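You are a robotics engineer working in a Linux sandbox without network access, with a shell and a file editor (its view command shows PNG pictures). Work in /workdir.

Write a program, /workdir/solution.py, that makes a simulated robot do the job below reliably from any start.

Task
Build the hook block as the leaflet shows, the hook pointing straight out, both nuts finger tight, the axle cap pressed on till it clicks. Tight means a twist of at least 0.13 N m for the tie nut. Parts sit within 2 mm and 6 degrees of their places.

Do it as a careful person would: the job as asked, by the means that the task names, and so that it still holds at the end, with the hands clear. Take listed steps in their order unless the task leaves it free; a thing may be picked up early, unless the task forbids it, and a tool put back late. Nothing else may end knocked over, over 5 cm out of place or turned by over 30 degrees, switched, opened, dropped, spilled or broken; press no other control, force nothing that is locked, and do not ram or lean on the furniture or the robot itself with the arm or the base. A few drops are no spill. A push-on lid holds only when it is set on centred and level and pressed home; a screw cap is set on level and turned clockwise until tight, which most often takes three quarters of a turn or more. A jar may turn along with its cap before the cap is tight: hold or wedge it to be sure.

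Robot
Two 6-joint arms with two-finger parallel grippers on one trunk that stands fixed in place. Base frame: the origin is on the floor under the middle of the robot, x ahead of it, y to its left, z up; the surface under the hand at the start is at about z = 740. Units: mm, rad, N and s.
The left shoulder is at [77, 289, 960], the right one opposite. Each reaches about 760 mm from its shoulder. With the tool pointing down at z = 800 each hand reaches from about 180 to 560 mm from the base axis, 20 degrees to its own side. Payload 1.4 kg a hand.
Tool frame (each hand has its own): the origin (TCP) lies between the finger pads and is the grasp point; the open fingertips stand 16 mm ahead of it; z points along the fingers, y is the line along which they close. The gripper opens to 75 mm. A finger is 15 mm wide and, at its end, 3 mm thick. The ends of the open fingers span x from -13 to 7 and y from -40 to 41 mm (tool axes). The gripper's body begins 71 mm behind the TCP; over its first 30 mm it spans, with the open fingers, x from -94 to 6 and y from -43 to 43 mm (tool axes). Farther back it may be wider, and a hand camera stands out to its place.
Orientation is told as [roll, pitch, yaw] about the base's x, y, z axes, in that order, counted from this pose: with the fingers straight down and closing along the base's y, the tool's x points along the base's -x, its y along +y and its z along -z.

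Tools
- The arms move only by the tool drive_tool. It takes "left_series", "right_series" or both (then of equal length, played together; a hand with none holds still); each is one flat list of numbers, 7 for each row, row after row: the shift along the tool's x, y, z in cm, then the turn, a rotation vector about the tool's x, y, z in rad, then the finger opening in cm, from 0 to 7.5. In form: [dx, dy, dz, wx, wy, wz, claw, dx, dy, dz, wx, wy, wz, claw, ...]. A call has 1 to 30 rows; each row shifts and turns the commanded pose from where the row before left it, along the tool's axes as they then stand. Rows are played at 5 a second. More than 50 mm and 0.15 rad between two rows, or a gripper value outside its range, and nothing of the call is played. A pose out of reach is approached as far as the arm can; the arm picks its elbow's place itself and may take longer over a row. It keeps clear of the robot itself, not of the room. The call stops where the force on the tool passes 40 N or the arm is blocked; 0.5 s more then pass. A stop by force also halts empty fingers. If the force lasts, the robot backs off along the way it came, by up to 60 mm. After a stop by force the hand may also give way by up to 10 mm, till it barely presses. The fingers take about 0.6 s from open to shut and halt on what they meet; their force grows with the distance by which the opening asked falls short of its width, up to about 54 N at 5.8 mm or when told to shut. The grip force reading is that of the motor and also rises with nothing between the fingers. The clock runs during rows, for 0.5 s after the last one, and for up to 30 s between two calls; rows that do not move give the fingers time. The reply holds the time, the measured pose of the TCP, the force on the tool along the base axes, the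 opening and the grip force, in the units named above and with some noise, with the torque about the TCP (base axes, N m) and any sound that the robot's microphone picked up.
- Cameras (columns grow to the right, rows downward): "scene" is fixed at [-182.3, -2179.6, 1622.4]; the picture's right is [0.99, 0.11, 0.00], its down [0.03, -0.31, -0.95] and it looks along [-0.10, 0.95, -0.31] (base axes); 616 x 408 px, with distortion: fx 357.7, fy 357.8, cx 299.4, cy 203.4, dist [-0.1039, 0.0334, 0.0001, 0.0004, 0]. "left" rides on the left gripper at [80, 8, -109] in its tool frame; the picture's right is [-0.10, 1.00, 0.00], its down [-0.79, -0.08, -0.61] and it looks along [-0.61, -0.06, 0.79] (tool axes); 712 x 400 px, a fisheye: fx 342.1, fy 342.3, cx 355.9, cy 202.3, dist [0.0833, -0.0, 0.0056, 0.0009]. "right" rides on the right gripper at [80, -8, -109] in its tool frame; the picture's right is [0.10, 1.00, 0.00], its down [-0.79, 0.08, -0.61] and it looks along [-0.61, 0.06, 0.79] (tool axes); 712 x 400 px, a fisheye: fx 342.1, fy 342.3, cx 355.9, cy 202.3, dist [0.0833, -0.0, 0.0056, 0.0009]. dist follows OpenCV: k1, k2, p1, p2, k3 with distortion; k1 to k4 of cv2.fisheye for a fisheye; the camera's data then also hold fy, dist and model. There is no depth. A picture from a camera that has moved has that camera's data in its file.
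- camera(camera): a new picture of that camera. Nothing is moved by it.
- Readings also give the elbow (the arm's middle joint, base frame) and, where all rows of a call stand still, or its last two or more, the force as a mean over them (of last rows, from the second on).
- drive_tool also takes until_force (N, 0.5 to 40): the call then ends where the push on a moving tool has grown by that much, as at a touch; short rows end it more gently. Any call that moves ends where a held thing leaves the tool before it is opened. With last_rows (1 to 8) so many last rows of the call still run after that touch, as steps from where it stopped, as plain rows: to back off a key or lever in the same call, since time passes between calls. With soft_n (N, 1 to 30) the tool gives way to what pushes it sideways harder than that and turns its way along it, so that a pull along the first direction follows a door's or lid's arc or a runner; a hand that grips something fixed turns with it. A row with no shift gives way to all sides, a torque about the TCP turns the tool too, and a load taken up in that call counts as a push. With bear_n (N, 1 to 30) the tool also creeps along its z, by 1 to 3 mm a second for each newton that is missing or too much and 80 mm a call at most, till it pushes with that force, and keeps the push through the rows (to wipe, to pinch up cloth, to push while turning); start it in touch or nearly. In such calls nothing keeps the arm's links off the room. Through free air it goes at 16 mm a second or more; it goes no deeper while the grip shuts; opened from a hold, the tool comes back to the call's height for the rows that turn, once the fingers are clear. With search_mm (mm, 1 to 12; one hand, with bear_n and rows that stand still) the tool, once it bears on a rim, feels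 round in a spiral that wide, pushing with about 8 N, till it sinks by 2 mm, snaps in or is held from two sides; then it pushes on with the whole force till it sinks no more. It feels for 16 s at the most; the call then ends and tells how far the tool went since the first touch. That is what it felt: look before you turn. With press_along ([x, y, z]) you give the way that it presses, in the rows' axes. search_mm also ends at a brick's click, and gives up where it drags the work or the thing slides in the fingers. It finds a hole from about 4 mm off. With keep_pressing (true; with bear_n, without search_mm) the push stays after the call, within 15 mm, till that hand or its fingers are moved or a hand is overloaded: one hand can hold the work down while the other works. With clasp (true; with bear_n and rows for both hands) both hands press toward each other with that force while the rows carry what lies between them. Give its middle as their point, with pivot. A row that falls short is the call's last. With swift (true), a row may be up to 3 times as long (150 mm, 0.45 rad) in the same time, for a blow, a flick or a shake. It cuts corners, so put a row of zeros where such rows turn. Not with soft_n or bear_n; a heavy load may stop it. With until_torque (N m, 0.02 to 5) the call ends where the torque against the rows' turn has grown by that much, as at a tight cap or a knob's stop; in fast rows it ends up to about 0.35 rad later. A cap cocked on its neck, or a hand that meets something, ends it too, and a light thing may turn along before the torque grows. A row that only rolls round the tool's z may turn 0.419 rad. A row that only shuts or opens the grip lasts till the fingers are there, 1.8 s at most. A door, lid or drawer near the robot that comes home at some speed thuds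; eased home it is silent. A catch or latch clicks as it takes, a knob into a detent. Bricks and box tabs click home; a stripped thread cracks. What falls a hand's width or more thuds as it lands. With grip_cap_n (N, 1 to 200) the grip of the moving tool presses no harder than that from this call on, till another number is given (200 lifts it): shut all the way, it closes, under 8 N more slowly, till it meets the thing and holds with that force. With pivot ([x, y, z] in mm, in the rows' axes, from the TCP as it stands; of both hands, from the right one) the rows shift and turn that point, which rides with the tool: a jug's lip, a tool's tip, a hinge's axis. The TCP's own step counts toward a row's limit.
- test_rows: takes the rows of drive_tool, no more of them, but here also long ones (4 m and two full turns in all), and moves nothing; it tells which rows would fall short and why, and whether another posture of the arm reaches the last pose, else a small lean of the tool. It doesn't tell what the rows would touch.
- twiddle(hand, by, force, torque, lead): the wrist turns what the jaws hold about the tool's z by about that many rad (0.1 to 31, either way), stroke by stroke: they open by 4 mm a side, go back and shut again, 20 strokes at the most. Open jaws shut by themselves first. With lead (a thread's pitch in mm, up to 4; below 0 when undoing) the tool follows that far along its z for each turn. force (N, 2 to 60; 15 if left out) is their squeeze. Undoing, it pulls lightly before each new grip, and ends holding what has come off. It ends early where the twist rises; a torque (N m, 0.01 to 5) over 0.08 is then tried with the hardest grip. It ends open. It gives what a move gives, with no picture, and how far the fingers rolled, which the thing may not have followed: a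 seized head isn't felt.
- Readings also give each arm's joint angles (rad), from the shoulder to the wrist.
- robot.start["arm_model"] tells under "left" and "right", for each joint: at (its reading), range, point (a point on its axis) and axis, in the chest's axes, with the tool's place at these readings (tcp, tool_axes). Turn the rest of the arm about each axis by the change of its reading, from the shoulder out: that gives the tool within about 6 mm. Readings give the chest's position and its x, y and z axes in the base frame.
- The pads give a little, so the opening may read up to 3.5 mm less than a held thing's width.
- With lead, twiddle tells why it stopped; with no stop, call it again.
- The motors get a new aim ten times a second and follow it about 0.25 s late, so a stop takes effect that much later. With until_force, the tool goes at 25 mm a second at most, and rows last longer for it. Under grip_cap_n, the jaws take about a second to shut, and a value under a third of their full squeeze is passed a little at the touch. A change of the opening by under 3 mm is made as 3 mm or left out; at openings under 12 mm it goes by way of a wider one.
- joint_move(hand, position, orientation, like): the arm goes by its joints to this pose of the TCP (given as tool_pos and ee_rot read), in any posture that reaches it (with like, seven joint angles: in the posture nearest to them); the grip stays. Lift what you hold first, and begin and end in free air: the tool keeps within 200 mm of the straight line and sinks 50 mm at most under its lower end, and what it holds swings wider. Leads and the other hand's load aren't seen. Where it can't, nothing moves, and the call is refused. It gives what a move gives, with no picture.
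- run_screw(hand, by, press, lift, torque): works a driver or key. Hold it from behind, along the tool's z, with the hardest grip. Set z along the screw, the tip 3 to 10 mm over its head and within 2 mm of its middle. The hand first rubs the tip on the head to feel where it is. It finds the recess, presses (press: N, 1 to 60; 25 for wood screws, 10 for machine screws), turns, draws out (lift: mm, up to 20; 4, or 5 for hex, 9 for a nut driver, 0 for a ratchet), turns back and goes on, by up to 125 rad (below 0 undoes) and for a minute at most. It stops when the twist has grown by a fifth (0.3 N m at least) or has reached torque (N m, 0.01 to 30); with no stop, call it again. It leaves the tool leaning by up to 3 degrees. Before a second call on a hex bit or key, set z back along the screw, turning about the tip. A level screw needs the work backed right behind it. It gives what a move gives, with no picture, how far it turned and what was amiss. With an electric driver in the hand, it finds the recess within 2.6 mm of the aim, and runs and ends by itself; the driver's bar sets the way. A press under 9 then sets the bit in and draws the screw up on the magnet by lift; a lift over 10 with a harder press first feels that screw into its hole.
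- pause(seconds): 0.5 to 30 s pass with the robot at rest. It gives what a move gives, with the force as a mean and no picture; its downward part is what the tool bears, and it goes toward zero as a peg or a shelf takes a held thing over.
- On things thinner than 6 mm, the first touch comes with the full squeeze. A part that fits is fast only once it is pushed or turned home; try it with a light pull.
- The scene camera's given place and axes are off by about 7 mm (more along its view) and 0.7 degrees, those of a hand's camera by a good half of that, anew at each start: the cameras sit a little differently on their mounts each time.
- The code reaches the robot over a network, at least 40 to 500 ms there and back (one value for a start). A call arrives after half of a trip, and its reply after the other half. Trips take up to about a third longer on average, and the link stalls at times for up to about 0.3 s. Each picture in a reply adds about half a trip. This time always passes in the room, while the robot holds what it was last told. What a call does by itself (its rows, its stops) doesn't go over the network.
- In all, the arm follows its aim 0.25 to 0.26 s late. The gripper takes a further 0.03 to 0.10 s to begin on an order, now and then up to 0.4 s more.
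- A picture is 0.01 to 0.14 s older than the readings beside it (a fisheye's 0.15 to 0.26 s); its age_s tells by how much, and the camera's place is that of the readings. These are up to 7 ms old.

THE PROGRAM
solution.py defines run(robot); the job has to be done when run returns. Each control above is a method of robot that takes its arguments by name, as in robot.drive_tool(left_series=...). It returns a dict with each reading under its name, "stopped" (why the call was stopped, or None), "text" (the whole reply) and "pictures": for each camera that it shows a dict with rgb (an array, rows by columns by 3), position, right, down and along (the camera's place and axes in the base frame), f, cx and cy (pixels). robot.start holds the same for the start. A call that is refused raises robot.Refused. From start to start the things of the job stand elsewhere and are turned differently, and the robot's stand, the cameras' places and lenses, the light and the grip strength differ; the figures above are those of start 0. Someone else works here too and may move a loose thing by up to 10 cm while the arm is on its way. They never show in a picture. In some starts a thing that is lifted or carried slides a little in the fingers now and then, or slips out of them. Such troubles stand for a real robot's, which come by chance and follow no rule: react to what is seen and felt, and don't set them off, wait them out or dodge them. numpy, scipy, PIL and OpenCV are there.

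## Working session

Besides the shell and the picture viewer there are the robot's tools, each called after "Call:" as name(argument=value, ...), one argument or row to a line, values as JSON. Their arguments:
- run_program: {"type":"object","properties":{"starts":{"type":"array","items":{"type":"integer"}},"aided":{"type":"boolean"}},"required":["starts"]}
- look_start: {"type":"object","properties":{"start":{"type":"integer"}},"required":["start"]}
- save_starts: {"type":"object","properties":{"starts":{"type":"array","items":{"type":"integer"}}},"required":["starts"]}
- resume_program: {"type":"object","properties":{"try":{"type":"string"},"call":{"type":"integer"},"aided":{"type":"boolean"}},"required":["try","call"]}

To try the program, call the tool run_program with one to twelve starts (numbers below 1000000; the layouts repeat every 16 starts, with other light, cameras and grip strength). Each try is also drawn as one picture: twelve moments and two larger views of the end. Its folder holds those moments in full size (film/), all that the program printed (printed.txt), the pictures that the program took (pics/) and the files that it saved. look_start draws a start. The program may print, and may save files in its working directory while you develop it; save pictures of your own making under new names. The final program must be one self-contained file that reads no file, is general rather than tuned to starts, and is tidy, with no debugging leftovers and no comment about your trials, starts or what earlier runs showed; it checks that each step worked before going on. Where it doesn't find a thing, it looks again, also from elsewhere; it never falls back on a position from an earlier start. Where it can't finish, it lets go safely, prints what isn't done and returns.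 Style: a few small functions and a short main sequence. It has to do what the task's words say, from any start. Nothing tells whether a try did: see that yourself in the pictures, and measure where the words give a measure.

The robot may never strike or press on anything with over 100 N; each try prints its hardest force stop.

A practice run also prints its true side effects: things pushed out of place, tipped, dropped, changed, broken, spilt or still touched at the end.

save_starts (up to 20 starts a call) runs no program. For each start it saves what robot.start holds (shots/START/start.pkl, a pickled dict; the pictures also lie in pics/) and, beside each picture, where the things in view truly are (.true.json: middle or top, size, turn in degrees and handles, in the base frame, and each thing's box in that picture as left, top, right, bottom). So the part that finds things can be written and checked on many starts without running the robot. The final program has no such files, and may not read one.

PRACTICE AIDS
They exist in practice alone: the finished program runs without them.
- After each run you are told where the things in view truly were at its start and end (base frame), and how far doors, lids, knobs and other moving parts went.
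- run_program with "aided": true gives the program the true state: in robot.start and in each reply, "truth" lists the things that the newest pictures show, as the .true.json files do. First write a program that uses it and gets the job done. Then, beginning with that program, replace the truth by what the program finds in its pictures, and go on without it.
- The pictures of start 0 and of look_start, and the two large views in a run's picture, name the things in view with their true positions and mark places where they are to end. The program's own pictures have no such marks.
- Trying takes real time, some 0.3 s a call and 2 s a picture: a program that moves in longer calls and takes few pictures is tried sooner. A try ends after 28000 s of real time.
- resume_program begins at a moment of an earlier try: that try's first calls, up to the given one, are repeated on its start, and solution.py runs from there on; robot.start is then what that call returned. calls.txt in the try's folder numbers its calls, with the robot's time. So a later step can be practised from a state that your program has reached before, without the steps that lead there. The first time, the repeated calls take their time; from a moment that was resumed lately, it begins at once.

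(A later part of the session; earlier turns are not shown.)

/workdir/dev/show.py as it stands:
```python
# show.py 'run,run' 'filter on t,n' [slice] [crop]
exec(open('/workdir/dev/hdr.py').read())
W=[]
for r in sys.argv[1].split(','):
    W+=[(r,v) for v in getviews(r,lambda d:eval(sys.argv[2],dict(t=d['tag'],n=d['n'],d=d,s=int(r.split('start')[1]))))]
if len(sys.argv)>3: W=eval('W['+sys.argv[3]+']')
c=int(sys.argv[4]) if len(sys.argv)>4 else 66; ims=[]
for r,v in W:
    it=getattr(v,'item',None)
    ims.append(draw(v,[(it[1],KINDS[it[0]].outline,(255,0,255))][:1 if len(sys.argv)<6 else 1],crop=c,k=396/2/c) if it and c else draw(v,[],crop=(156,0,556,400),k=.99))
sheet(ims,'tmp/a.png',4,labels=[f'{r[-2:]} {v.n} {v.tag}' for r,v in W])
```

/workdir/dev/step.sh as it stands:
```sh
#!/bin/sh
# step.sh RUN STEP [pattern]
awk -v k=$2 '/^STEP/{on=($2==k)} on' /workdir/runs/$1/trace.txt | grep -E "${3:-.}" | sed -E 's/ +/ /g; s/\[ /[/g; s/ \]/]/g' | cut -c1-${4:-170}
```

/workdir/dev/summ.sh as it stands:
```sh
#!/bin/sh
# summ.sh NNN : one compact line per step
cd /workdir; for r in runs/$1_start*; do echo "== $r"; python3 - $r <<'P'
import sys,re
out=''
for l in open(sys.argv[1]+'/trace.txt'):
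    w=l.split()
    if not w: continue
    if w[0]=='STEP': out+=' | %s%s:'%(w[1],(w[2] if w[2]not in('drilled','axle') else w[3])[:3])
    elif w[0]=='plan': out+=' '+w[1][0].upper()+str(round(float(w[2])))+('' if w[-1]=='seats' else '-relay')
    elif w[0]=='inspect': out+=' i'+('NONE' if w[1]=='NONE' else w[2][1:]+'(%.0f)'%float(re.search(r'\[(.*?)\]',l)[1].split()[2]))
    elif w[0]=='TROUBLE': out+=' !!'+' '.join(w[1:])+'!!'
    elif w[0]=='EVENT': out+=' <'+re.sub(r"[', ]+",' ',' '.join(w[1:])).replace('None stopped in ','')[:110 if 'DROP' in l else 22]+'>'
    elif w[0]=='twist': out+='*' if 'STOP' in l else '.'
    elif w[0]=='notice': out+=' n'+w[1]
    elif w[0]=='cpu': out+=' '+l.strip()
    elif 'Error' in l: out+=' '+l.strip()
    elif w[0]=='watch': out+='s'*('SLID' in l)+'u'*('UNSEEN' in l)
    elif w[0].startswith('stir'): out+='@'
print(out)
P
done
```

Call:
run_program(
  starts=[64,65,66,67,68,69,70,71,72,73,74,75],
  aided=true,
)

```text
start 64: the program ran to its end; ended at 1459 s after 644 calls; force stops 0; side effects: none; picture: runs/042_start64/film.png
truly, at the start (base frame, mm): sheave washer middle [367.0, 284.0, 741.0], turned -46.0 degrees; sheave bush middle [322.0, 18.0, 748.0], turned -3.0 degrees; rope sheave middle [382.0, 99.0, 748.0], turned -84.0 degrees; sheave washer middle [284.0, 250.0, 757.0], turned -105.0 degrees; sheave bush middle [534.0, 301.0, 748.0], turned 163.0 degrees; rope sheave middle [266.0, 238.0, 748.0], turned 80.0 degrees; sheave washer middle [428.0, 65.0, 750.0], turned -133.0 degrees; spacer tube middle [233.0, 24.0, 761.0], turned -116.0 degrees; spacer tube middle [325.0, -241.0, 761.0], turned -165.0 degrees; crosshead with hook middle [547.0, -262.0, 759.0], turned -85.0 degrees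; drilled cheek middle [531.0, -440.0, 760.0], turned -64.0 degrees; tie nut middle [289.0, -305.0, 746.0], turned 132.0 degrees; tie nut middle [356.0, -558.0, 746.0], turned -174.0 degrees; axle cap middle [319.0, -137.0, 746.0], turned -132.0 degrees; hook rest middle [400.0, -390.0, 748.0], turned -90.0 degrees; long washer rest middle [500.0, 140.0, 748.0], turned -90.0 degrees
truly, at the end (base frame, mm): sheave washer middle [415.0, -105.0, 795.0], turned -166.0 degrees; rope sheave middle [415.0, -105.0, 767.0], turned -114.0 degrees; rope sheave middle [414.0, -105.0, 786.0], turned -161.0 degrees; spacer tube middle [415.0, -51.0, 777.0], turned -131.0 degrees; spacer tube middle [415.0, -159.0, 777.0], turned -106.0 degrees; crosshead with hook middle [414.0, -238.0, 777.0], turned -90.0 degrees; drilled cheek middle [415.0, -129.0, 802.0], turned -90.0 degrees; tie nut middle [415.0, -51.0, 812.0], turned 16.0 degrees; tie nut middle [415.0, -159.0, 812.0], turned 75.0 degrees; axle cap middle [415.0, -105.0, 813.0], turned -116.0 degrees; hook rest middle [400.0, -390.0, 748.0], turned -90.0 degrees; cheek rest middle [531.0, -440.0, 748.0], turned -64.0 degrees
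DONE

start 65: the program ran to its end; ended at 1411 s after 696 calls; force stops 0; side effects: none; picture: runs/042_start65/film.png
truly, at the start (base frame, mm): sheave washer middle [255.0, 136.0, 741.0], turned -10.0 degrees; sheave bush middle [194.0, 50.0, 748.0], turned -8.0 degrees; rope sheave middle [553.0, 241.0, 748.0], turned 135.0 degrees; sheave washer middle [518.0, 375.0, 741.0], turned 115.0 degrees; sheave bush middle [499.0, 91.0, 748.0], turned -110.0 degrees; rope sheave middle [318.0, 276.0, 748.0], turned -62.0 degrees; sheave washer middle [420.0, 139.0, 753.0], turned 96.0 degrees; spacer tube middle [363.0, -197.0, 761.0], turned -89.0 degrees; spacer tube middle [471.0, 13.0, 761.0], turned 59.0 degrees; crosshead with hook middle [272.0, -302.0, 777.0], turned -66.0 degrees; drilled cheek middle [459.0, -293.0, 760.0], turned -109.0 degrees; tie nut middle [190.0, -401.0, 746.0], turned 155.0 degrees; tie nut middle [254.0, 82.0, 746.0], turned 3.0 degrees; axle cap middle [445.0, -130.0, 746.0], turned -114.0 degrees; long washer rest middle [428.0, 239.0, 748.0], turned -84.0 degrees; hook rest middle [261.0, -273.0, 748.0], turned -66.0 degrees
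truly, at the end (base frame, mm): rope sheave middle [364.0, -5.0, 786.0], turned 108.0 degrees; rope sheave middle [365.0, -5.0, 767.0], turned 58.0 degrees; spacer tube middle [365.0, -59.0, 777.0], turned 14.0 degrees; crosshead with hook middle [364.0, -138.0, 777.0], turned -89.0 degrees; drilled cheek middle [365.0, -29.0, 802.0], turned -90.0 degrees; tie nut middle [365.0, 49.0, 812.0], turned 79.0 degrees; tie nut middle [365.0, -59.0, 812.0], turned 15.0 degrees; axle cap middle [365.0, -5.0, 813.0], turned -8.0 degrees; hook rest middle [261.0, -273.0, 748.0], turned -66.0 degrees; long washer rest middle [428.0, 239.0, 748.0], turned -84.0 degrees; cheek rest middle [459.0, -293.0, 748.0], turned -109.0 degrees
DONE

start 66: the program ran to its end; ended at 2037 s after 957 calls; force stops 0; side effects: none; picture: runs/042_start66/film.png
truly, at the start (base frame, mm): sheave washer middle [397.0, 289.0, 741.0], turned -97.0 degrees; sheave bush middle [247.0, 158.0, 748.0], turned 153.0 degrees; rope sheave middle [294.0, 43.0, 748.0], turned -47.0 degrees; sheave washer middle [609.0, 194.0, 741.0], turned 177.0 degrees; sheave bush middle [333.0, -154.0, 748.0], turned 177.0 degrees; rope sheave middle [338.0, 249.0, 748.0], turned 159.0 degrees; sheave washer middle [547.0, -22.0, 741.0], turned -25.0 degrees; spacer tube middle [281.0, -105.0, 761.0], turned 40.0 degrees; spacer tube middle [318.0, -57.0, 761.0], turned 155.0 degrees; crosshead with hook middle [544.0, -175.0, 759.0], turned -50.0 degrees; drilled cheek middle [546.0, -446.0, 760.0], turned -71.0 degrees; tie nut middle [248.0, -345.0, 746.0], turned -163.0 degrees; tie nut middle [290.0, -287.0, 746.0], turned -96.0 degrees; axle cap middle [316.0, -213.0, 746.0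], turned -38.0 degrees; studded cheek middle [415.0, -129.0, 786.0], turned -90.0 degrees; hook rest middle [400.0, -390.0, 748.0], turned -90.0 degrees
truly, at the end (base frame, mm): rope sheave middle [415.0, -105.0, 767.0], turned -82.0 degrees; sheave washer middle [415.0, -105.0, 795.0], turned 179.0 degrees; rope sheave middle [415.0, -105.0, 786.0], turned 25.0 degrees; spacer tube middle [415.0, -51.0, 777.0], turned 55.0 degrees; spacer tube middle [415.0, -159.0, 777.0], turned 168.0 degrees; crosshead with hook middle [414.0, -237.0, 777.0], turned -90.0 degrees; drilled cheek middle [415.0, -128.0, 802.0], turned -90.0 degrees; tie nut middle [415.0, -51.0, 812.0], turned 134.0 degrees; tie nut middle [415.0, -159.0, 812.0], turned -165.0 degrees; axle cap middle [415.0, -105.0, 813.0], turned -21.0 degrees; hook rest middle [400.0, -390.0, 748.0], turned -90.0 degrees; cheek rest middle [546.0, -446.0, 748.0], turned -71.0 degrees
DONE

start 67: the program ran to its end; ended at 998 s after 549 calls; force stops 0; side effects: none; picture: runs/042_start67/film.png
truly, at the start (base frame, mm): sheave washer middle [375.0, 250.0, 741.0], turned 113.0 degrees; sheave bush middle [413.0, -143.0, 748.0], turned 0.0 degrees; rope sheave middle [444.0, 117.0, 748.0], turned 72.0 degrees; sheave washer middle [432.0, 229.0, 741.0], turned 125.0 degrees; sheave bush middle [402.0, -24.0, 748.0], turned -58.0 degrees; rope sheave middle [470.0, 366.0, 748.0], turned -122.0 degrees; sheave washer middle [499.0, 129.0, 750.0], turned -2.0 degrees; crosshead with hook middle [398.0, -485.0, 759.0], turned 82.0 degrees; drilled cheek middle [634.0, -401.0, 760.0], turned -105.0 degrees; tie nut middle [597.0, -228.0, 746.0], turned -108.0 degrees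; tie nut middle [418.0, -207.0, 746.0], turned 70.0 degrees; axle cap middle [415.0, -354.0, 746.0], turned -51.0 degrees; studded cheek middle [515.0, -79.0, 786.0], turned -90.0 degrees; hook rest middle [500.0, -340.0, 748.0], turned -90.0 degrees; long washer rest middle [600.0, 190.0, 748.0], turned -90.0 degrees; cheek rest middle [634.0, -401.0, 748.0], turned -105.0 degrees
truly, at the end (base frame, mm): sheave washer middle [515.0, -54.0, 795.0], turned 149.0 degrees; rope sheave middle [515.0, -55.0, 767.0], turned 57.0 degrees; rope sheave middle [515.0, -55.0, 786.0], turned -115.0 degrees; spacer tube middle [515.0, -108.0, 777.0], turned 21.0 degrees; spacer tube middle [515.0, -1.0, 777.0], turned -63.0 degrees; crosshead with hook middle [514.0, -188.0, 777.0], turned -90.0 degrees; drilled cheek middle [653.0, -406.0, 760.0], turned -105.0 degrees; tie nut middle [597.0, -228.0, 746.0], turned -108.0 degrees; tie nut middle [418.0, -207.0, 746.0], turned 70.0 degrees; axle cap middle [415.0, -354.0, 746.0], turned -51.0 degrees; hook rest middle [500.0, -340.0, 748.0], turned -90.0 degrees
FAILED Trouble('the drilled cheek is out of reach')

start 68: the program ran to its end; ended at 1522 s after 789 calls; force stops 0; side effects: none; picture: runs/042_start68/film.png
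truly, at the start (base frame, mm): sheave washer middle [336.0, 276.0, 741.0], turned -133.0 degrees; sheave bush middle [400.0, 235.0, 748.0], turned -17.0 degrees; rope sheave middle [446.0, 127.0, 748.0], turned -102.0 degrees; sheave washer middle [401.0, 294.0, 741.0], turned -146.0 degrees; sheave bush middle [571.0, -135.0, 748.0], turned -153.0 degrees; rope sheave middle [646.0, 216.0, 748.0], turned 18.0 degrees; sheave washer middle [306.0, 99.0, 741.0], turned 22.0 degrees; spacer tube middle [653.0, 3.0, 761.0], turned -16.0 degrees; spacer tube middle [366.0, -356.0, 761.0], turned 133.0 degrees; crosshead with hook middle [360.0, -215.0, 761.0], turned 79.0 degrees; drilled cheek middle [551.0, -408.0, 760.0], turned -93.0 degrees; tie nut middle [356.0, -61.0, 746.0], turned -29.0 degrees; tie nut middle [310.0, -227.0, 746.0], turned 80.0 degrees; hook rest middle [450.0, -340.0, 748.0], turned -90.0 degrees; cheek rest middle [551.0, -408.0, 748.0], turned -93.0 degrees; long washer rest middle [550.0, 190.0, 748.0], turned -90.0 degrees
truly, at the end (base frame, mm): rope sheave middle [465.0, -55.0, 767.0], turned -99.0 degrees; rope sheave middle [465.0, -55.0, 786.0], turned -10.0 degrees; spacer tube middle [465.0, -109.0, 777.0], turned 104.0 degrees; crosshead with hook middle [464.0, -188.0, 777.0], turned -90.0 degrees; drilled cheek middle [465.0, -79.0, 802.0], turned -90.0 degrees; tie nut middle [465.0, -1.0, 812.0], turned -48.0 degrees; tie nut middle [465.0, -109.0, 812.0], turned 134.0 degrees; axle cap middle [465.0, -55.0, 813.0], turned 158.0 degrees; hook rest middle [450.0, -340.0, 748.0], turned -90.0 degrees; cheek rest middle [551.0, -408.0, 748.0], turned -93.0 degrees
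DONE

start 69: the program ran to its end; ended at 1423 s after 643 calls; force stops 0; side effects: none; picture: runs/042_start69/film.png
truly, at the start (base frame, mm): sheave washer middle [502.0, -5.0, 741.0], turned -93.0 degrees; sheave bush middle [261.0, 136.0, 748.0], turned -123.0 degrees; rope sheave middle [391.0, 163.0, 748.0], turned 165.0 degrees; sheave washer middle [259.0, 138.0, 757.0], turned 98.0 degrees; sheave bush middle [295.0, 17.0, 748.0], turned 39.0 degrees; rope sheave middle [337.0, 365.0, 748.0], turned -4.0 degrees; sheave washer middle [566.0, 407.0, 741.0], turned 142.0 degrees; spacer tube middle [340.0, 79.0, 761.0], turned -168.0 degrees; spacer tube middle [284.0, -85.0, 761.0], turned 56.0 degrees; crosshead with hook middle [547.0, -137.0, 760.0], turned 12.0 degrees; drilled cheek middle [519.0, -336.0, 760.0], turned -105.0 degrees; tie nut middle [585.0, -38.0, 746.0], turned -99.0 degrees; tie nut middle [463.0, -210.0, 746.0], turned -15.0 degrees; axle cap middle [239.0, -140.0, 746.0], turned 82.0 degrees; studded cheek middle [415.0, -29.0, 786.0], turned -90.0 degrees; long washer rest middle [499.0, 294.0, 748.0], turned -97.0 degrees
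truly, at the end (base frame, mm): rope sheave middle [414.0, -5.0, 786.0], turned 135.0 degrees; rope sheave middle [415.0, -5.0, 767.0], turned -132.0 degrees; spacer tube middle [415.0, 49.0, 777.0], turned -138.0 degrees; spacer tube middle [415.0, -59.0, 777.0], turned 118.0 degrees; crosshead with hook middle [413.0, -138.0, 777.0], turned -90.0 degrees; drilled cheek middle [415.0, -29.0, 802.0], turned -90.0 degrees; tie nut middle [415.0, 49.0, 822.0], turned 92.0 degrees; tie nut middle [415.0, -59.0, 812.0], turned 134.0 degrees; axle cap middle [239.0, -140.0, 746.0], turned 82.0 degrees; studded cheek middle [415.0, -29.0, 786.0], turned -90.0 degrees; hook rest middle [400.0, -290.0, 748.0], turned -90.0 degrees; cheek rest middle [519.0, -336.0, 748.0], turned -105.0 degrees; long washer rest middle [499.0, 294.0, 748.0], turned -97.0 degrees
FAILED Trouble('the arm was stopped')

start 70: the program ran to its end; ended at 1396 s after 662 calls; force stops 0; side effects: none; picture: runs/042_start70/film.png
truly, at the start (base frame, mm): sheave washer middle [354.0, 355.0, 741.0], turned -52.0 degrees; sheave bush middle [481.0, 2.0, 748.0], turned -167.0 degrees; rope sheave middle [219.0, 190.0, 748.0], turned 85.0 degrees; sheave washer middle [445.0, 22.0, 741.0], turned -22.0 degrees; sheave bush middle [554.0, 96.0, 748.0], turned 113.0 degrees; rope sheave middle [332.0, 253.0, 748.0], turned -88.0 degrees; sheave washer middle [293.0, 100.0, 741.0], turned -78.0 degrees; spacer tube middle [308.0, 176.0, 761.0], turned -110.0 degrees; spacer tube middle [321.0, -257.0, 761.0], turned -145.0 degrees; crosshead with hook middle [488.0, -104.0, 759.0], turned 130.0 degrees; drilled cheek middle [465.0, -381.0, 760.0], turned -105.0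 degrees; tie nut middle [467.0, -209.0, 746.0], turned 55.0 degrees; tie nut middle [269.0, -114.0, 746.0], turned 6.0 degrees; axle cap middle [221.0, -263.0, 746.0], turned 93.0 degrees; long washer rest middle [450.0, 190.0, 748.0], turned -90.0 degrees; studded cheek middle [365.0, -79.0, 786.0], turned -90.0 degrees
truly, at the end (base frame, mm): rope sheave middle [365.0, -55.0, 786.0], turned 169.0 degrees; rope sheave middle [365.0, -55.0, 767.0], turned 31.0 degrees; sheave washer middle [365.0, -55.0, 795.0], turned 73.0 degrees; spacer tube middle [365.0, -1.0, 777.0], turned -20.0 degrees; spacer tube middle [365.0, -109.0, 777.0], turned -10.0 degrees; crosshead with hook middle [364.0, -187.0, 777.0], turned -89.0 degrees; drilled cheek middle [365.0, -79.0, 802.0], turned -90.0 degrees; tie nut middle [365.0, -109.0, 812.0], turned 16.0 degrees; tie nut middle [365.0, -1.0, 812.0], turned 16.0 degrees; axle cap middle [365.0, -55.0, 813.0], turned -12.0 degrees; hook rest middle [350.0, -340.0, 748.0], turned -90.0 degrees; cheek rest middle [465.0, -381.0, 748.0], turned -105.0 degrees; long washer rest middle [450.0, 190.0, 748.0], turned -90.0 degrees
DONE

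start 71: the program ran to its end; ended at 1162 s after 581 calls; force stops 0; side effects: none; picture: runs/042_start71/film.png
truly, at the start (base frame, mm): sheave washer middle [610.0, 240.0, 741.0], turned 12.0 degrees; sheave bush middle [574.0, 162.0, 748.0], turned -151.0 degrees; rope sheave middle [384.0, 186.0, 748.0], turned 56.0 degrees; sheave washer middle [326.0, 56.0, 741.0], turned 15.0 degrees; sheave bush middle [294.0, -84.0, 748.0], turned 121.0 degrees; rope sheave middle [468.0, 416.0, 748.0], turned -97.0 degrees; sheave washer middle [547.0, 310.0, 745.0], turned 35.0 degrees; spacer tube middle [273.0, 48.0, 761.0], turned -95.0 degrees; spacer tube middle [252.0, -319.0, 761.0], turned -81.0 degrees; crosshead with hook middle [332.0, -301.0, 759.0], turned 101.0 degrees; drilled cheek middle [527.0, -358.0, 760.0], turned -103.0 degrees; tie nut middle [483.0, -78.0, 746.0], turned -19.0 degrees; tie nut middle [540.0, -76.0, 746.0], turned 73.0 degrees; axle cap middle [245.0, -167.0, 746.0], turned 74.0 degrees; studded cheek middle [415.0, -29.0, 786.0], turned -90.0 degrees; hook rest middle [400.0, -290.0, 748.0], turned -90.0 degrees
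truly, at the end (base frame, mm): sheave washer middle [415.0, -5.0, 795.0], turned -47.0 degrees; rope sheave middle [415.0, -5.0, 767.0], turned 9.0 degrees; rope sheave middle [415.0, -5.0, 786.0], turned -158.0 degrees; spacer tube middle [415.0, 49.0, 777.0], turned -156.0 degrees; spacer tube middle [415.0, -59.0, 777.0], turned 159.0 degrees; crosshead with hook middle [414.0, -138.0, 777.0], turned -90.0 degrees; drilled cheek middle [415.0, -29.0, 802.0], turned -90.0 degrees; tie nut middle [483.0, -78.0, 746.0], turned -19.0 degrees; tie nut middle [415.0, -59.0, 812.0], turned 74.0 degrees; axle cap middle [245.0, -167.0, 746.0], turned 74.0 degrees; hook rest middle [400.0, -290.0, 748.0], turned -90.0 degrees; cheek rest middle [527.0, -358.0, 748.0], turned -103.0 degrees; long washer rest middle [498.0, 244.0, 748.0], turned -97.0 degrees
FAILED Trouble('the nut is out of reach')

start 72: the program ran to its end; ended at 1282 s after 640 calls; force stops 0; side effects: none; picture: runs/042_start72/film.png
truly, at the start (base frame, mm): sheave washer middle [290.0, 183.0, 741.0], turned 15.0 degrees; sheave bush middle [734.0, 141.0, 748.0], turned 32.0 degrees; rope sheave middle [447.0, 253.0, 748.0], turned 98.0 degrees; sheave washer middle [443.0, 176.0, 741.0], turned 179.0 degrees; sheave bush middle [293.0, -5.0, 748.0], turned -176.0 degrees; rope sheave middle [336.0, 298.0, 748.0], turned 0.0 degrees; sheave washer middle [606.0, 181.0, 741.0], turned -118.0 degrees; spacer tube middle [331.0, 131.0, 761.0], turned 30.0 degrees; spacer tube middle [622.0, -21.0, 761.0], turned -142.0 degrees; crosshead with hook middle [333.0, -199.0, 760.0], turned 103.0 degrees; drilled cheek middle [553.0, -411.0, 760.0], turned -109.0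 degrees; tie nut middle [322.0, -48.0, 746.0], turned 89.0 degrees; tie nut middle [376.0, -48.0, 746.0], turned -15.0 degrees; axle cap middle [499.0, -245.0, 746.0], turned -84.0 degrees; studded cheek middle [465.0, -79.0, 786.0], turned -90.0 degrees; long washer rest middle [550.0, 190.0, 748.0], turned -90.0 degrees
truly, at the end (base frame, mm): rope sheave middle [456.0, -57.0, 771.0], turned 109.0 degrees; rope sheave middle [457.0, -57.0, 790.0], turned -127.0 degrees; sheave washer middle [457.0, -57.0, 799.0], turned -157.0 degrees; spacer tube middle [462.0, -111.0, 779.0], turned 21.0 degrees; spacer tube middle [451.0, -3.0, 783.0], turned 165.0 degrees; crosshead with hook middle [468.0, -189.0, 776.0], turned -86.0 degrees; drilled cheek middle [460.0, -81.0, 805.0], turned -84.0 degrees; tie nut middle [463.0, -111.0, 814.0], turned -161.0 degrees; tie nut middle [451.0, -4.0, 818.0], turned 25.0 degrees; axle cap middle [499.0, -245.0, 746.0], turned -84.0 degrees; hook rest middle [450.0, -340.0, 748.0], turned -90.0 degrees; cheek rest middle [553.0, -411.0, 748.0], turned -109.0 degrees
FAILED Trouble('the arm was stopped on its way')

start 73: the program ran to its end; ended at 1320 s after 624 calls; force stops 0; side effects: none; picture: runs/042_start73/film.png
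truly, at the start (base frame, mm): sheave washer middle [411.0, 282.0, 741.0], turned 149.0 degrees; sheave bush middle [498.0, 0.0, 748.0], turned 170.0 degrees; rope sheave middle [414.0, 117.0, 748.0], turned -3.0 degrees; sheave washer middle [308.0, -30.0, 741.0], turned -65.0 degrees; sheave bush middle [528.0, -130.0, 748.0], turned 126.0 degrees; rope sheave middle [353.0, 233.0, 748.0], turned -94.0 degrees; sheave washer middle [318.0, 300.0, 741.0], turned 141.0 degrees; spacer tube middle [404.0, 2.0, 761.0], turned 121.0 degrees; spacer tube middle [290.0, -156.0, 761.0], turned -23.0 degrees; crosshead with hook middle [283.0, -555.0, 759.0], turned -104.0 degrees; drilled cheek middle [540.0, -405.0, 760.0], turned -90.0 degrees; tie nut middle [276.0, -310.0, 746.0], turned -35.0 degrees; tie nut middle [471.0, -319.0, 746.0], turned -124.0 degrees; axle cap middle [310.0, -102.0, 746.0], turned 162.0 degrees; studded cheek middle [415.0, -129.0, 786.0], turned -90.0 degrees; long washer rest middle [500.0, 140.0, 748.0], turned -90.0 degrees
truly, at the end (base frame, mm): rope sheave middle [415.0, -105.0, 767.0], turned -5.0 degrees; rope sheave middle [415.0, -105.0, 786.0], turned 130.0 degrees; sheave washer middle [415.0, -104.0, 795.0], turned 23.0 degrees; spacer tube middle [415.0, -159.0, 777.0], turned 76.0 degrees; spacer tube middle [415.0, -51.0, 777.0], turned -22.0 degrees; crosshead with hook middle [414.0, -238.0, 777.0], turned -90.0 degrees; drilled cheek middle [415.0, -129.0, 802.0], turned -90.0 degrees; tie nut middle [415.0, -51.0, 812.0], turned -164.0 degrees; tie nut middle [415.0, -159.0, 812.0], turned -104.0 degrees; axle cap middle [415.0, -105.0, 813.0], turned 178.0 degrees; hook rest middle [400.0, -390.0, 748.0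], turned -90.0 degrees; cheek rest middle [540.0, -405.0, 748.0], turned -90.0 degrees
DONE

start 74: the program ran to its end; ended at 1179 s after 592 calls; force stops 0; side effects: none; picture: runs/042_start74/film.png
truly, at the start (base frame, mm): sheave washer middle [279.0, 228.0, 741.0], turned 1.0 degrees; sheave bush middle [497.0, -32.0, 748.0], turned 50.0 degrees; rope sheave middle [325.0, 189.0, 748.0], turned -102.0 degrees; sheave washer middle [289.0, -66.0, 741.0], turned -151.0 degrees; sheave bush middle [267.0, 281.0, 748.0], turned 117.0 degrees; rope sheave middle [567.0, 207.0, 748.0], turned 46.0 degrees; sheave washer middle [532.0, 207.0, 757.0], turned -47.0 degrees; spacer tube middle [231.0, -127.0, 761.0], turned 173.0 degrees; spacer tube middle [480.0, 35.0, 761.0], turned -86.0 degrees; crosshead with hook middle [307.0, -362.0, 777.0], turned 103.0 degrees; drilled cheek middle [444.0, -374.0, 760.0], turned -81.0 degrees; tie nut middle [460.0, -205.0, 746.0], turned -150.0 degrees; tie nut middle [224.0, -201.0, 746.0], turned 154.0 degrees; axle cap middle [277.0, -141.0, 746.0], turned 7.0 degrees; studded cheek middle [365.0, -79.0, 786.0], turned -90.0 degrees; long washer rest middle [450.0, 190.0, 748.0], turned -90.0 degrees
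truly, at the end (base frame, mm): rope sheave middle [366.0, -55.0, 767.0], turned 2.0 degrees; sheave washer middle [365.0, -56.0, 795.0], turned 165.0 degrees; rope sheave middle [366.0, -56.0, 786.0], turned -1.0 degrees; spacer tube middle [365.0, -1.0, 777.0], turned -157.0 degrees; spacer tube middle [365.0, -110.0, 777.0], turned -146.0 degrees; crosshead with hook middle [364.0, -188.0, 777.0], turned -91.0 degrees; drilled cheek middle [366.0, -79.0, 802.0], turned -90.0 degrees; tie nut middle [365.0, -109.0, 812.0], turned -168.0 degrees; tie nut middle [365.0, -1.0, 812.0], turned 137.0 degrees; axle cap middle [277.0, -141.0, 746.0], turned 7.0 degrees; hook rest middle [326.0, -352.0, 748.0], turned -100.0 degrees; cheek rest middle [444.0, -374.0, 748.0], turned -81.0 degrees; long washer rest middle [450.0, 190.0, 748.0], turned -90.0 degrees
FAILED Trouble('the arm was stopped on its way')

start 75: the program ran to its end; ended at 1571 s after 712 calls; force stops 0; side effects: none; picture: runs/042_start75/film.png
truly, at the start (base frame, mm): sheave washer middle [273.0, 17.0, 741.0], turned -90.0 degrees; sheave bush middle [271.0, -37.0, 748.0], turned 175.0 degrees; rope sheave middle [329.0, 57.0, 748.0], turned -69.0 degrees; sheave washer middle [374.0, 24.0, 750.0], turned -68.0 degrees; sheave bush middle [444.0, 262.0, 748.0], turned 116.0 degrees; rope sheave middle [280.0, 190.0, 748.0], turned -160.0 degrees; sheave washer middle [554.0, -73.0, 741.0], turned -57.0 degrees; spacer tube middle [647.0, 55.0, 761.0], turned -26.0 degrees; spacer tube middle [516.0, -252.0, 761.0], turned -65.0 degrees; crosshead with hook middle [275.0, -137.0, 759.0], turned 105.0 degrees; drilled cheek middle [535.0, -404.0, 760.0], turned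 -73.0 degrees; tie nut middle [325.0, -415.0, 746.0], turned 135.0 degrees; tie nut middle [243.0, -429.0, 746.0], turned 151.0 degrees; axle cap middle [298.0, -309.0, 746.0], turned 161.0 degrees; hook rest middle [400.0, -390.0, 748.0], turned -90.0 degrees; studded cheek middle [415.0, -129.0, 786.0], turned -90.0 degrees
truly, at the end (base frame, mm): sheave washer middle [415.0, -105.0, 795.0], turned -120.0 degrees; rope sheave middle [415.0, -104.0, 767.0], turned -118.0 degrees; rope sheave middle [415.0, -105.0, 786.0], turned -42.0 degrees; spacer tube middle [415.0, -51.0, 777.0], turned -85.0 degrees; spacer tube middle [415.0, -159.0, 777.0], turned 110.0 degrees; crosshead with hook middle [414.0, -238.0, 777.0], turned -90.0 degrees; drilled cheek middle [415.0, -129.0, 802.0], turned -90.0 degrees; tie nut middle [415.0, -159.0, 812.0], turned 136.0 degrees; tie nut middle [415.0, -51.0, 812.0], turned 135.0 degrees; axle cap middle [415.0, -105.0, 813.0], turned -47.0 degrees; hook rest middle [400.0, -390.0, 748.0], turned -90.0 degrees; cheek rest middle [535.0, -404.0, 748.0], turned -73.0 degrees; studded cheek middle [415.0, -129.0, 786.0], turned -90.0 degrees
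DONE
```

```bash
cd /workdir && sh dev/summ.sh 042 | sed -E 's/ i\.[0-9]+\(-?[012]\)//g; s/ cpu.*//' | tr '|' '\n' | grep -E '==|DROP|!!|<#[0-9]+ row|relay|@@|nut' | cut -c1-220
```

```text
== runs/042_start64
 5she: L6s@@ 
 11nut: R5@............** 
 12nut: R5@............** 
== runs/042_start65
 4bus: R8 !!the bush is no longer in its place!! n6 n6 L10 !!the arm was stopped on its way!! n6 L14@ 
 9cro: R5s@@ 
 11nut: L6@............** 
 12nut: R8@............** 
== runs/042_start66
 6was: L7@@s@@@@ !!the washer did not go on!! R5@ 
 10che: R12-relay R4 !!the drilled cheek is no longer in its place!! n6 L8@@@@s !!the drilled cheek lies badly in the fingers!! L10 <#636 row 6 (left hand)> !!the drilled cheek left the fingers!! iNONE n6 L14-relay R6@ 
 11nut: R5@............** 
 12nut: R5@............** 
== runs/042_start67
 2she: R8s@@ i.56(11) i.64(6) 
 6was: L7@@ 
 8spa: R9@@ 
 10che: R17-relay <#492 row 4 (right hand> R6 !!the drilled cheek is no longer in its place!! n6 R18-relay <#526 row 4 (right hand> R6 !!the drilled cheek is no longer in its place!! n6 !!the drilled cheek is out of reac
== runs/042_start68
 9cro: R24-relay R14-relay R4 !!the crosshead is no longer in its place!! n6 R11s@ 
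 11nut: R5@............** 
 12nut: R6@..................*** 
== runs/042_start69
 0was: R5@@s@ 
 2she: L6 <#143 row 7 (left hand)> !!the arm was stopped on its way!! iNONE n6 R5 <#174 row 6 (right hand> !!the sheave left the fingers!! iNONE n6 R6s@ 
 9cro: R12-relay R3ss@ 
 11nut: R5s@............** 
 12nut: R7@. !!the arm was stopped!! !!the arm was stopped on its way!!
== runs/042_start70
 3was: L5s@@s@@s@ 
 11nut: R5 !!the nut is no longer in its place!! n6 R5@............** 
 12nut: R6@............** 
== runs/042_start71
 0was: L6@@s@ 
 11nut: R5 !!the nut is no longer in its place!! n6 R8@............** 
 12nut: R6 !!the nut is no longer in its place!! n6 !!the nut is out of reach!!
== runs/042_start72
 4bus: L12s@@s@@@s@ !!the bush did not go on!! L7@ 
 11nut: R5@............*** 
 12nut: R6@..................* <#637 row 4 (right hand> !!the arm was stopped on its way!!
== runs/042_start73
 11nut: R5@............** 
 12nut: R5@............** 
== runs/042_start74
 11nut: R5@............*** 
 12nut: R8@............* <#589 row 4 (right hand> !!the arm was stopped on its way!!
== runs/042_start75
 11nut: R5s@............** 
 12nut: R5@............** 
```

```bash
cd /workdir && for s in 67 69 71 72 74; do echo "=== $s"; grep -v '^  File\|^    ' runs/042_start$s/trace.txt | tail -16 | sed -E 's/ +/ /g; s/\[ /[/g; s/ \]/]/g' | cut -c1-190; done
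```

```text
=== 67
 locate #518 [124.2 -324.9 15.2] true-est [0.8 0.9 0.8] tilt 0/0
 press3 #523 tip [125.3 -323.7 8.9] load [124.9 -325.1 8.9] F [-0.4, 0.4, 6.1] w 74.4 
 jaws0 #524 tip [125.3 -322.5 8.1] load [124.9 -323.8 8.1] F [-7.0, 2.1, 3.8] w 52.0 
EVENT #526 None stopped in row 4 (right hand): the held thing left the tool; the comma
 took #525 0.19 off [-0. -0. 0. -1.1 0. -0.1] w 0.0 true-est [14.6 -2.4 8.] tilt 0/17
 press3 #529 tip [-161.1 -339.9 -0.4] load [-161. -341.3 -0.5] F [-1.3, 1.4, 5.8] w 0.0 
 jaws74 #530 tip [-189.3 -337.7 4.1] load [-189.2 -339.1 4.1] F [-6.8, -4.4, 13.3] w 73.6 
 plan right 5.7 at [-160. -340. 0.] tilts 0.00 0.00 goal [0. 0. 58.] seats
TROUBLE the drilled cheek is no longer in its place
 notice 6 [(137.0, -326.0, 16.0, 0.38, 'true-est [0.8 -0.9 0.1] tilt 0/0')]
TROUBLE the drilled cheek is out of reach
t call last):
<run_path>.Trouble: the drilled cheek is out of reach

 jaws75.0 #547 tip [-163.4 -326.2 191.6] load [-162. -326.3 191.6] F [2.0, -0.7, 0.2] w 74.4 
cpu 97.718819177 ['254944', '254944']
=== 69
 watch #617 jig 0.67 [0.2 -0.3 0.1] at [-0.5 76.8 76.7] lean [0.2 0.5] moved [0 0 0 0 0 0] true-est [0.4 1.2 -0.7] tilt 0/1
 shift[0. 0. -0.7] #618 tip [1.7 80.8 78.7] load [-0.4 76.7 76.4] F [-1.2, -1.2, 5.2] w 18.6 
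 press3 #619 tip [1.6 80.8 78.7] load [-0.5 76.7 76.4] F [-1.5, -0.4, 6.0] w 18.6 
 jaws33.0 #620 tip [2.3 81.9 77.4] load [0.2 77.8 75.] F [-1.0, -1.6, 1.0] w 33.5 
 inspect #623 0.51 [0. -0. -0.4] lean [0. -0.1] yaw 2.6 true-est [0. 0. 0.] tilt 0/0
 straddle #627 short [-0. -0.2 -0.2 -0.7 -0.1 -1.1] miss [0. -0.2 -1.1 0.3 1.2 -1.2] jig 0.79 [-1.2 -1. 0.3] 1370.0
 jaws0 #628 tip [0.7 79.7 78.9] load [2.5 83.3 57.4] F [-1.3, -0.2, 0.3] w 18.6 
 press3 #629 tip [0.8 79.9 78.5] load [2.6 83.6 57.] F [3.1, -2.6, 3.9] w 18.3 
 twist #630 3.13/3.14 z 75.1 left tilt 0.21 q6 -1.39 [-3.9, 2.4, 2.3] 18.3 true-est [0. 0. 0.9] tilt 0/0
TROUBLE the arm was stopped
on.py", line 1636, in build
<run_path>.Trouble: the arm was stopped

 jaws50.3 #641 tip [-116.4 -13.1 71.7] load [-114.8 -12.1 49.9] F [0.4, 0.6, -0.8] w 50.2 
TROUBLE the arm was stopped on its way
cpu 155.349942172 ['305828', '242172']
=== 71
 straddle #557 short [0. 0.6 0.2 -1.4 -0.7 -0.1] miss [0.2 -0.2 -0.1 0.1 0.7 -0.8] jig 0.64 [0.3 -0.4 0.2] 1108.7
 twist #558 0.23/3.14 z 65.9 right tilt 0.61 q6 -1.43 [-0.1, 0.4, -0.2] 18.4 STOP true-est [0. 0. 0.1] tilt 0/0
 straddle #560 short [-0.1 -0.1 -0.7 -0.6 -1.2 -0.6] miss [-0.1 -0.1 0.3 -0.3 -1. -0.6] jig 0.77 [-0.3 -0.1 -0.1] 1113.9
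 twist #561 0.05/3.14 z 65.7 right tilt 0.40 q6 -1.31 [-3.7, -1.8, 0.8] 18.4 STOP true-est [0. 0. 0.3] tilt 0/0
 jaws36 #562 tip [-1.2 -25.9 69.3] load [-3.3 -19.3 72.7] F [-2.2, -0.8, 1.1] w 36.4 
CHECKPOINT 12 call 563
STEP 12 nut ['246664', '246664']
 plan right 5.7 at [68. -49. -0.] tilts 0.40 0.40 goal [0. 78. 76.] seats
TROUBLE the nut is no longer in its place
 notice 6 [(43.0, -104.0, 9.0, 0.39, 'true-est [25.5 61.1 -3.5] tilt 0/90')]
TROUBLE the nut is out of reach
most recent call last):
<run_path>.Trouble: the nut is out of reach

 jaws75.0 #579 tip [-67.4 -345.7 193.9] load [-59.7 -345.7 194.4] F [-0.3, 0.8, -0.7] w 75.1 
cpu 111.254741197 ['263228', '263228']
=== 72
 twist #623 2.08/2.09 z 68.4 right tilt 0.92 q6 1.30 [-1.7, -3.9, -0.1] 18.3 true-est [1. 0. -0.4] tilt 0/0
 straddle #625 short [-0.1 -0. 0.4 0.4 0.4 -0.7] miss [-0. -0. 2.1 0.4 1.2 -0.6] jig 0.59 [0.1 -0.8 0.1] 1240.2
 twist #626 2.09/2.09 z 68.0 right tilt 0.92 q6 1.33 [2.6, 2.4, 0.5] 18.3 true-est [0. 0. -1.] tilt 0/0
 straddle #628 short [0. 0.5 -0.2 0.1 0.1 -0.7] miss [0.1 0.3 -0.2 0.5 0.7 0.2] jig 0.42 [-0.5 -0.7 -0.9] 1247.2
 twist #629 2.09/2.09 z 67.4 right tilt 0.92 q6 1.25 [-3.4, -3.9, 1.5] 18.3 true-est [0. 0. -0.4] tilt 0/0
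 straddle #632 short [-0. -0.6 -0.2 1.2 -2.3 2.1] miss [-0.2 -0.2 -0.4 -0.2 -0.4 -1.] jig 0.00 [0. 0. 0.] 1258.0
 twist #633 2.10/2.09 z 66.8 right tilt 0.93 q6 1.25 [0.3, 1.4, 1.5] 18.3 true-est [0. 0. -0.8] tilt 0/0
 straddle #635 short [-0.4 -0.1 -0.1 0.4 0.9 1.3] miss [-0.4 -0.1 -0.1 0.4 0.8 1.2] jig 0.00 [0. 0. 0.] 1267.2
 twist #636 0.67/2.09 z 66.6 right tilt 0.93 q6 -0.26 [-1.8, 0.1, 0.0] 18.3 STOP true-est [0. 0. -0.6] tilt 0/0
EVENT #637 None stopped in row 4 (right hand): the held thing left the tool; the comma
TROUBLE the arm was stopped on its way
ile "solution.py", line 1548, in tighten
<run_path>.Trouble: the arm was stopped on its way

 jaws14.0 #638 tip [3.6 61.4 146.6] load [2.9 60.3 144.1] F [-1.5, -0.3, -0.4] w 13.9 
cpu 97.848526152 ['245012', '245012']
=== 74
 twist #572 3.14/3.14 z 68.1 right tilt 0.01 q6 1.71 [3.5, 2.7, 2.1] 18.6 true-est [0. 0. 0.9] tilt 0/0
 straddle #575 short [0. 0.8 0.3 -1.8 -1.1 0.6] miss [0.2 0.1 0. -0.3 -0.6 -1.5] jig 0.73 [0.4 -0.3 -0.2] 1127.2
 twist #577 3.14/3.14 z 67.2 right tilt 0.01 q6 1.71 [-2.8, -3.6, 0.4] 18.4 true-est [0. 0. 0.8] tilt 0/0
 straddle #579 short [0.1 -0.6 -0.2 1. 0.5 1.] miss [0.1 -0.6 -0.6 0.9 0.4 1.] jig 0.71 [0.1 0. -0.2] 1139.8
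 twist #581 3.13/3.14 z 66.2 right tilt 0.01 q6 1.69 [3.8, 3.5, 3.0] 18.6 true-est [0. 0. 0.8] tilt 0/0
 straddle #583 short [0.1 0.2 0.6 -0. -0.9 0.9] miss [0. 0.2 0.4 -0.1 -0.9 0.9] jig 0.72 [0.1 -0.1 -0.1] 1152.7
 twist #585 3.13/3.14 z 65.3 right tilt 0.00 q6 1.70 [5.6, 5.0, 0.6] 18.4 true-est [0. 0. 0.7] tilt 0/0
 straddle #587 short [0. -0.3 -0.1 0.5 0.4 -1.] miss [0. -0.3 0.1 0.7 0.5 -1.] jig 0.75 [-0.1 -0.2 -0.] 1165.5
 twist #588 0.29/3.14 z 65.2 right tilt 0.01 q6 -0.98 [-0.6, 0.9, 0.3] 18.6 STOP true-est [0. 0. 0.8] tilt 0/0
EVENT #589 None stopped in row 4 (right hand): the held thing left the tool; the comma
TROUBLE the arm was stopped on its way
ile "solution.py", line 1548, in tighten
<run_path>.Trouble: the arm was stopped on its way

 jaws14.0 #590 tip [10. 53.6 141.2] load [7.1 61.2 142.1] F [-0.4, 0.1, -0.7] w 14.0 
cpu 96.229468182 ['227044', '227044']
```

```bash
cd /workdir && python3 dev/calls.py 042_start69 629 643 | cut -c1-260; cat dev/calls.py; grep -A12 Traceback runs/042_start69/trace.txt | head -20; sh dev/step.sh 042_start71 11 'plan|locate|TROUBLE|took|EVENT|notice'; grep LOOSE runs/042_start71/trace.txt
```

```text
629 drive_tool l 6 [0. 0. 0.] {'bear_n': 3} [418.0, 59.0, 833.7] [0.548, 0.775, 0.0, 1.318, 1.134, 1.717, 1.695] [3.1, -2.6, 3.9] 18.3  
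630 drive_tool l 15 [5.2 2.4 0.7] {'swift': True, 'until_torque': 0.25, 'grip_cap_n': 32} [414.9, 60.9, 831.7] [0.595, 0.763, 0.0, 1.346, 1.065, 1.323, -1.393] [-3.9, 2.4, 2.3] 18.3  
631 drive_tool l 15 [ 85.9 -26.7 -13.1] {'swift': True} [421.7, 76.3, 831.2] [0.515, 0.632, 0.0, 1.578, 0.948, 1.244, -2.047] [3.9, -2.3, -1.2] 36.3  {'left hand out of reach, approached as far as the arm can': 'row 4 (row 4: joint 6 at its end (1 is at the sh
633 drive_tool l 30 [-2.9  7.5 -1.8] {} [403.0, 46.5, 832.5] [0.627, 0.623, 0.0, 1.583, 0.939, 1.314, -2.053] [1.6, -0.8, -0.7] 36.3  
634 drive_tool l 30 [ 4.5  5.8 -3.7] {} [384.4, 19.9, 833.9] [0.728, 0.635, 0.0, 1.559, 0.96, 1.379, -2.054] [-0.7, 2.2, 0.6] 36.3  
635 drive_tool l 16 [ 4.  -0.1  3.9] {} [374.3, 9.7, 828.6] [0.775, 0.648, 0.0, 1.557, 0.955, 1.412, -2.053] [0.5, 0.7, 1.6] 36.3  
636 drive_tool l 30 [ 13.1 -23.7  -9.3] {} [350.6, -6.9, 829.2] [0.869, 0.637, 0.0, 1.578, 0.958, 1.48, -2.058] [2.2, -2.1, -1.3] 36.3  
637 drive_tool l 26 [ -8.2 -20.3   1.6] {} [327.7, -18.6, 825.7] [0.949, 0.634, 0.0, 1.604, 0.951, 1.531, -2.056] [0.1, 0.6, 1.4] 36.3  
638 drive_tool l 30 [ 25.1 -48.1 -10.8] {} [302.1, -25.0, 827.4] [1.035, 0.611, 0.0, 1.642, 0.956, 1.59, -2.056] [3.8, -5.7, -1.1] 36.3  
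639 drive_tool l 4 [ 0.7 -1.9  5.6] {} [301.3, -25.5, 822.7] [1.04, 0.625, 0.0, 1.644, 0.948, 1.597, -2.051] [-0.4, -0.5, 0.4] 36.3  
640 drive_tool l 30 [ 32.8 -60.5  -3. ] {} [301.3, -25.4, 822.7] [1.04, 0.625, 0.0, 1.644, 0.948, 1.597, -2.051] [0.5, 0.0, 0.2] 36.3  {'left hand out of reach, approached as far as the arm can': 'row 1 (row 1: joint 6 at its end (1 is at the shoulder); short 
641 drive_tool l 2 [0. 0. 0.] {} [301.5, -25.3, 822.7] [1.04, 0.625, 0.0, 1.644, 0.948, 1.597, -2.051] [0.4, 0.6, -0.8] 50.2  
642 drive_tool l 30 [ 10.2 -52.4 -52.7] {} [300.9, -24.5, 822.0] [1.04, 0.618, 0.0, 1.658, 0.937, 1.595, -2.051] [2.3, -3.8, -0.3] 50.2  {'left hand out of reach, approached as far as the arm can': 'row 1 (row 1: joint 6 at its end (1 is at the shoulder); shor
643 drive_tool l 30 [ -91.7   29.6 -261. ] {} [299.9, -24.5, 822.4] [1.04, 0.613, 0.0, 1.663, 0.932, 1.593, -2.051] [2.9, -3.6, -1.0] 50.2  {'left hand out of reach, approached as far as the arm can': 'row 1 (row 1: joint 6 at its end (1 is at the shoulder); s
import pickle,sys,numpy as np
LOG,V=pickle.load(open(f'/workdir/runs/{sys.argv[1]}/log.pkl','rb')); a,b=int(sys.argv[2]),int(sys.argv[3])
for _,n,name,kw,r in LOG:
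    if a<=n<=b and name!='camera':
        h='left' if 'left_series' in kw or kw.get('hand')=='left' else 'right'
        s=np.reshape(kw.get(h+'_series',[0]*7),(-1,7))
        print(n,name,h[0],len(s),(s[:,:3].sum(0)*10).round(1),{k:v for k,v in kw.items() if 'series' not in k and k!='press_along'},r[h+'_tool_pos'],r[h+'_joint angles'],r[h+'_ft_force'],r[h+'_gripper_width'],r['stopped'] or '',{k:v for k,v in r.items() if ' ' in k and k.split('_')[-1] not in('joint angles','mean force') and 'chest' not in k and 'allow' not in k} or '')
        if len(sys.argv)>4: print(r['text'][-int(sys.argv[4]):])
 plan right 4.8 at [68. -48. 0.] tilts 0.20 0.20 goal [0. -30. 76.] seats
 locate #453 [66.6 -47.2 -0.3] true-est [1.4 -1.8 0.3] tilt 0/0
TROUBLE the nut is no longer in its place
 notice 6 [(124.0, -47.0, -0.0, 0.63, 'true-est [0.8 0.4 0.] tilt 0/0'), (68.0, -49.0, -0.0, 0.49, 'true-est [0.3 0.1 0.] tilt 0/0')]
 plan right 7.6 at [124. -47. -0.] tilts 0.50 0.50 goal [0. -30. 76.] seats
 locate #470 [118.6 -42.9 -0.3] true-est [6.4 -4.1 0.3] tilt 0/0
 locate #472 [118.5 -42.8 -1.2] true-est [6.5 -4.2 1.2] tilt 0/0
 took #479 0.52 off [-0.1 -0.3 -0.1 -0.8 0.2 -0.5] w 18.5 true-est [5.2 -5.5 17.8] tilt 1/1
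LOOSE [('washer', 195.0, 269.0, -0.0, 0.79), ('washer', 133.0, 339.0, 1.0, 0.79), ('washer', -90.0, 86.0, -2.0, 0.78), ('bush', -121.0, -55.0, -0.0, 0.67), ('bush', 159.0, 191.0, -0.0, 0.62), ('sheave', 51.0, 445.0, -0.0, 0.79), ('sheave', -32.0, 215.0, 0.0, 0.79), ('spacer', -143.0, 77.0, -0.0, 0.78), ('spacer', -163.0, -290.0, -0.0, 0.77), ('crosshead', -77.0, -317.0, 1.0, 0.65), ('drilled cheek', 112.0, -329.0, 16.0, 0.76), ('nut', 68.0, -48.0, 0.0, 0.75), ('nut', 125.0, -46.0, 0.0, 0.68), ('axle cap', -170.0, -139.0, -0.0, 0.73)]
```

```bash
cd /workdir && python3 dev/show.py '042_start71,042_start70,042_start65,042_start66,042_start68' 't.startswith("locate") and d["item"] is None' ':' 140; grep -B1 -A2 "no longer in its place" runs/042_start*/trace.txt | sed -E 's/runs\///; s/\/trace.txt//; s/ +/ /g' | cut -c1-190
```

```text
042_start65- locate #168 [-170.8 80.6 -1. ] true-est [-0.2 -1.6 1. ] tilt 0/0
042_start65:TROUBLE the bush is no longer in its place
042_start65- notice 6 []
042_start65- notice 6 [(-185.0, -13.0, -0.0, 0.56, 'true-est [1.3 0.3 0. ] tilt 0/0')]
--
042_start66- plan right 4.3 at [-80. 220. 0.] tilts 0.00 0.00 goal [ 0. 0. 58.] seats
042_start66:TROUBLE the drilled cheek is no longer in its place
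042_start66- notice 6 [(-67.0, 298.0, -0.0, 0.48, 'true-est [ 1.6 -1.1 0. ] tilt 0/0')]
042_start66- plan left 8.3 at [-67. 298. -0.] tilts 0.60 0.60 goal [ 0. 0. 68.] seats
--
042_start67- plan right 5.6 at [-160. -180. 0.] tilts 0.40 0.40 goal [ 0. 0. 68.] seats
042_start67:TROUBLE the drilled cheek is no longer in its place
042_start67- notice 6 [(124.0, -324.0, 16.0, 0.54, 'true-est [0.7 0.2 0.1] tilt 0/0')]
042_start67- plan right 18.1 at [ 124. -324. 16.] tilts 0.30 0.00 goal [-160. -340. 0.] RELAY
--
042_start67- plan right 5.7 at [-160. -340. 0.] tilts 0.00 0.00 goal [ 0. 0. 58.] seats
042_start67:TROUBLE the drilled cheek is no longer in its place
042_start67- notice 6 [(137.0, -326.0, 16.0, 0.38, 'true-est [ 0.8 -0.9 0.1] tilt 0/0')]
042_start67-TROUBLE the drilled cheek is out of reach
--
042_start68- plan right 4.0 at [-73. 180. 1.] tilts 0.45 0.20 goal [ 0. -69. 8.] seats
042_start68:TROUBLE the crosshead is no longer in its place
042_start68- notice 6 [(-69.0, 188.0, 1.0, 0.46, 'true-est [ 1. -0.9 0.7] tilt 20/19')]
042_start68- plan right 11.0 at [-69. 188. 1.] tilts 0.66 0.40 goal [ 0. -69. 8.] seats
--
042_start70- plan right 4.8 at [ 101. -130. -0.] tilts 0.00 0.00 goal [ 0. -30. 76.] seats
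042_start70:TROUBLE the nut is no longer in its place
042_start70- notice 6 [(-96.0, -36.0, -0.0, 0.71, 'true-est [0.3 1.1 0. ] tilt 0/0'), (51.0, -175.0, -0.0, 0.66, 'true-est [0.7 0.3 0. ] tilt 0/0')]
042_start70- plan right 4.9 at [ 51. -175. -0.] tilts 0.00 0.00 goal [ 0. -30. 76.] seats
--
042_start71- locate #453 [ 66.6 -47.2 -0.3] true-est [ 1.4 -1.8 0.3] tilt 0/0
042_start71:TROUBLE the nut is no longer in its place
042_start71- notice 6 [(124.0, -47.0, -0.0, 0.63, 'true-est [0.8 0.4 0. ] tilt 0/0'), (68.0, -49.0, -0.0, 0.49, 'true-est [0.3 0.1 0. ] tilt 0/0')]
042_start71- plan right 7.6 at [124. -47. -0.] tilts 0.50 0.50 goal [ 0. -30. 76.] seats
--
042_start71- plan right 5.7 at [ 68. -49. -0.] tilts 0.40 0.40 goal [ 0. 78. 76.] seats
042_start71:TROUBLE the nut is no longer in its place
042_start71- notice 6 [(43.0, -104.0, 9.0, 0.39, 'true-est [25.5 61.1 -3.5] tilt 0/90')]
042_start71-TROUBLE the nut is out of reach
```

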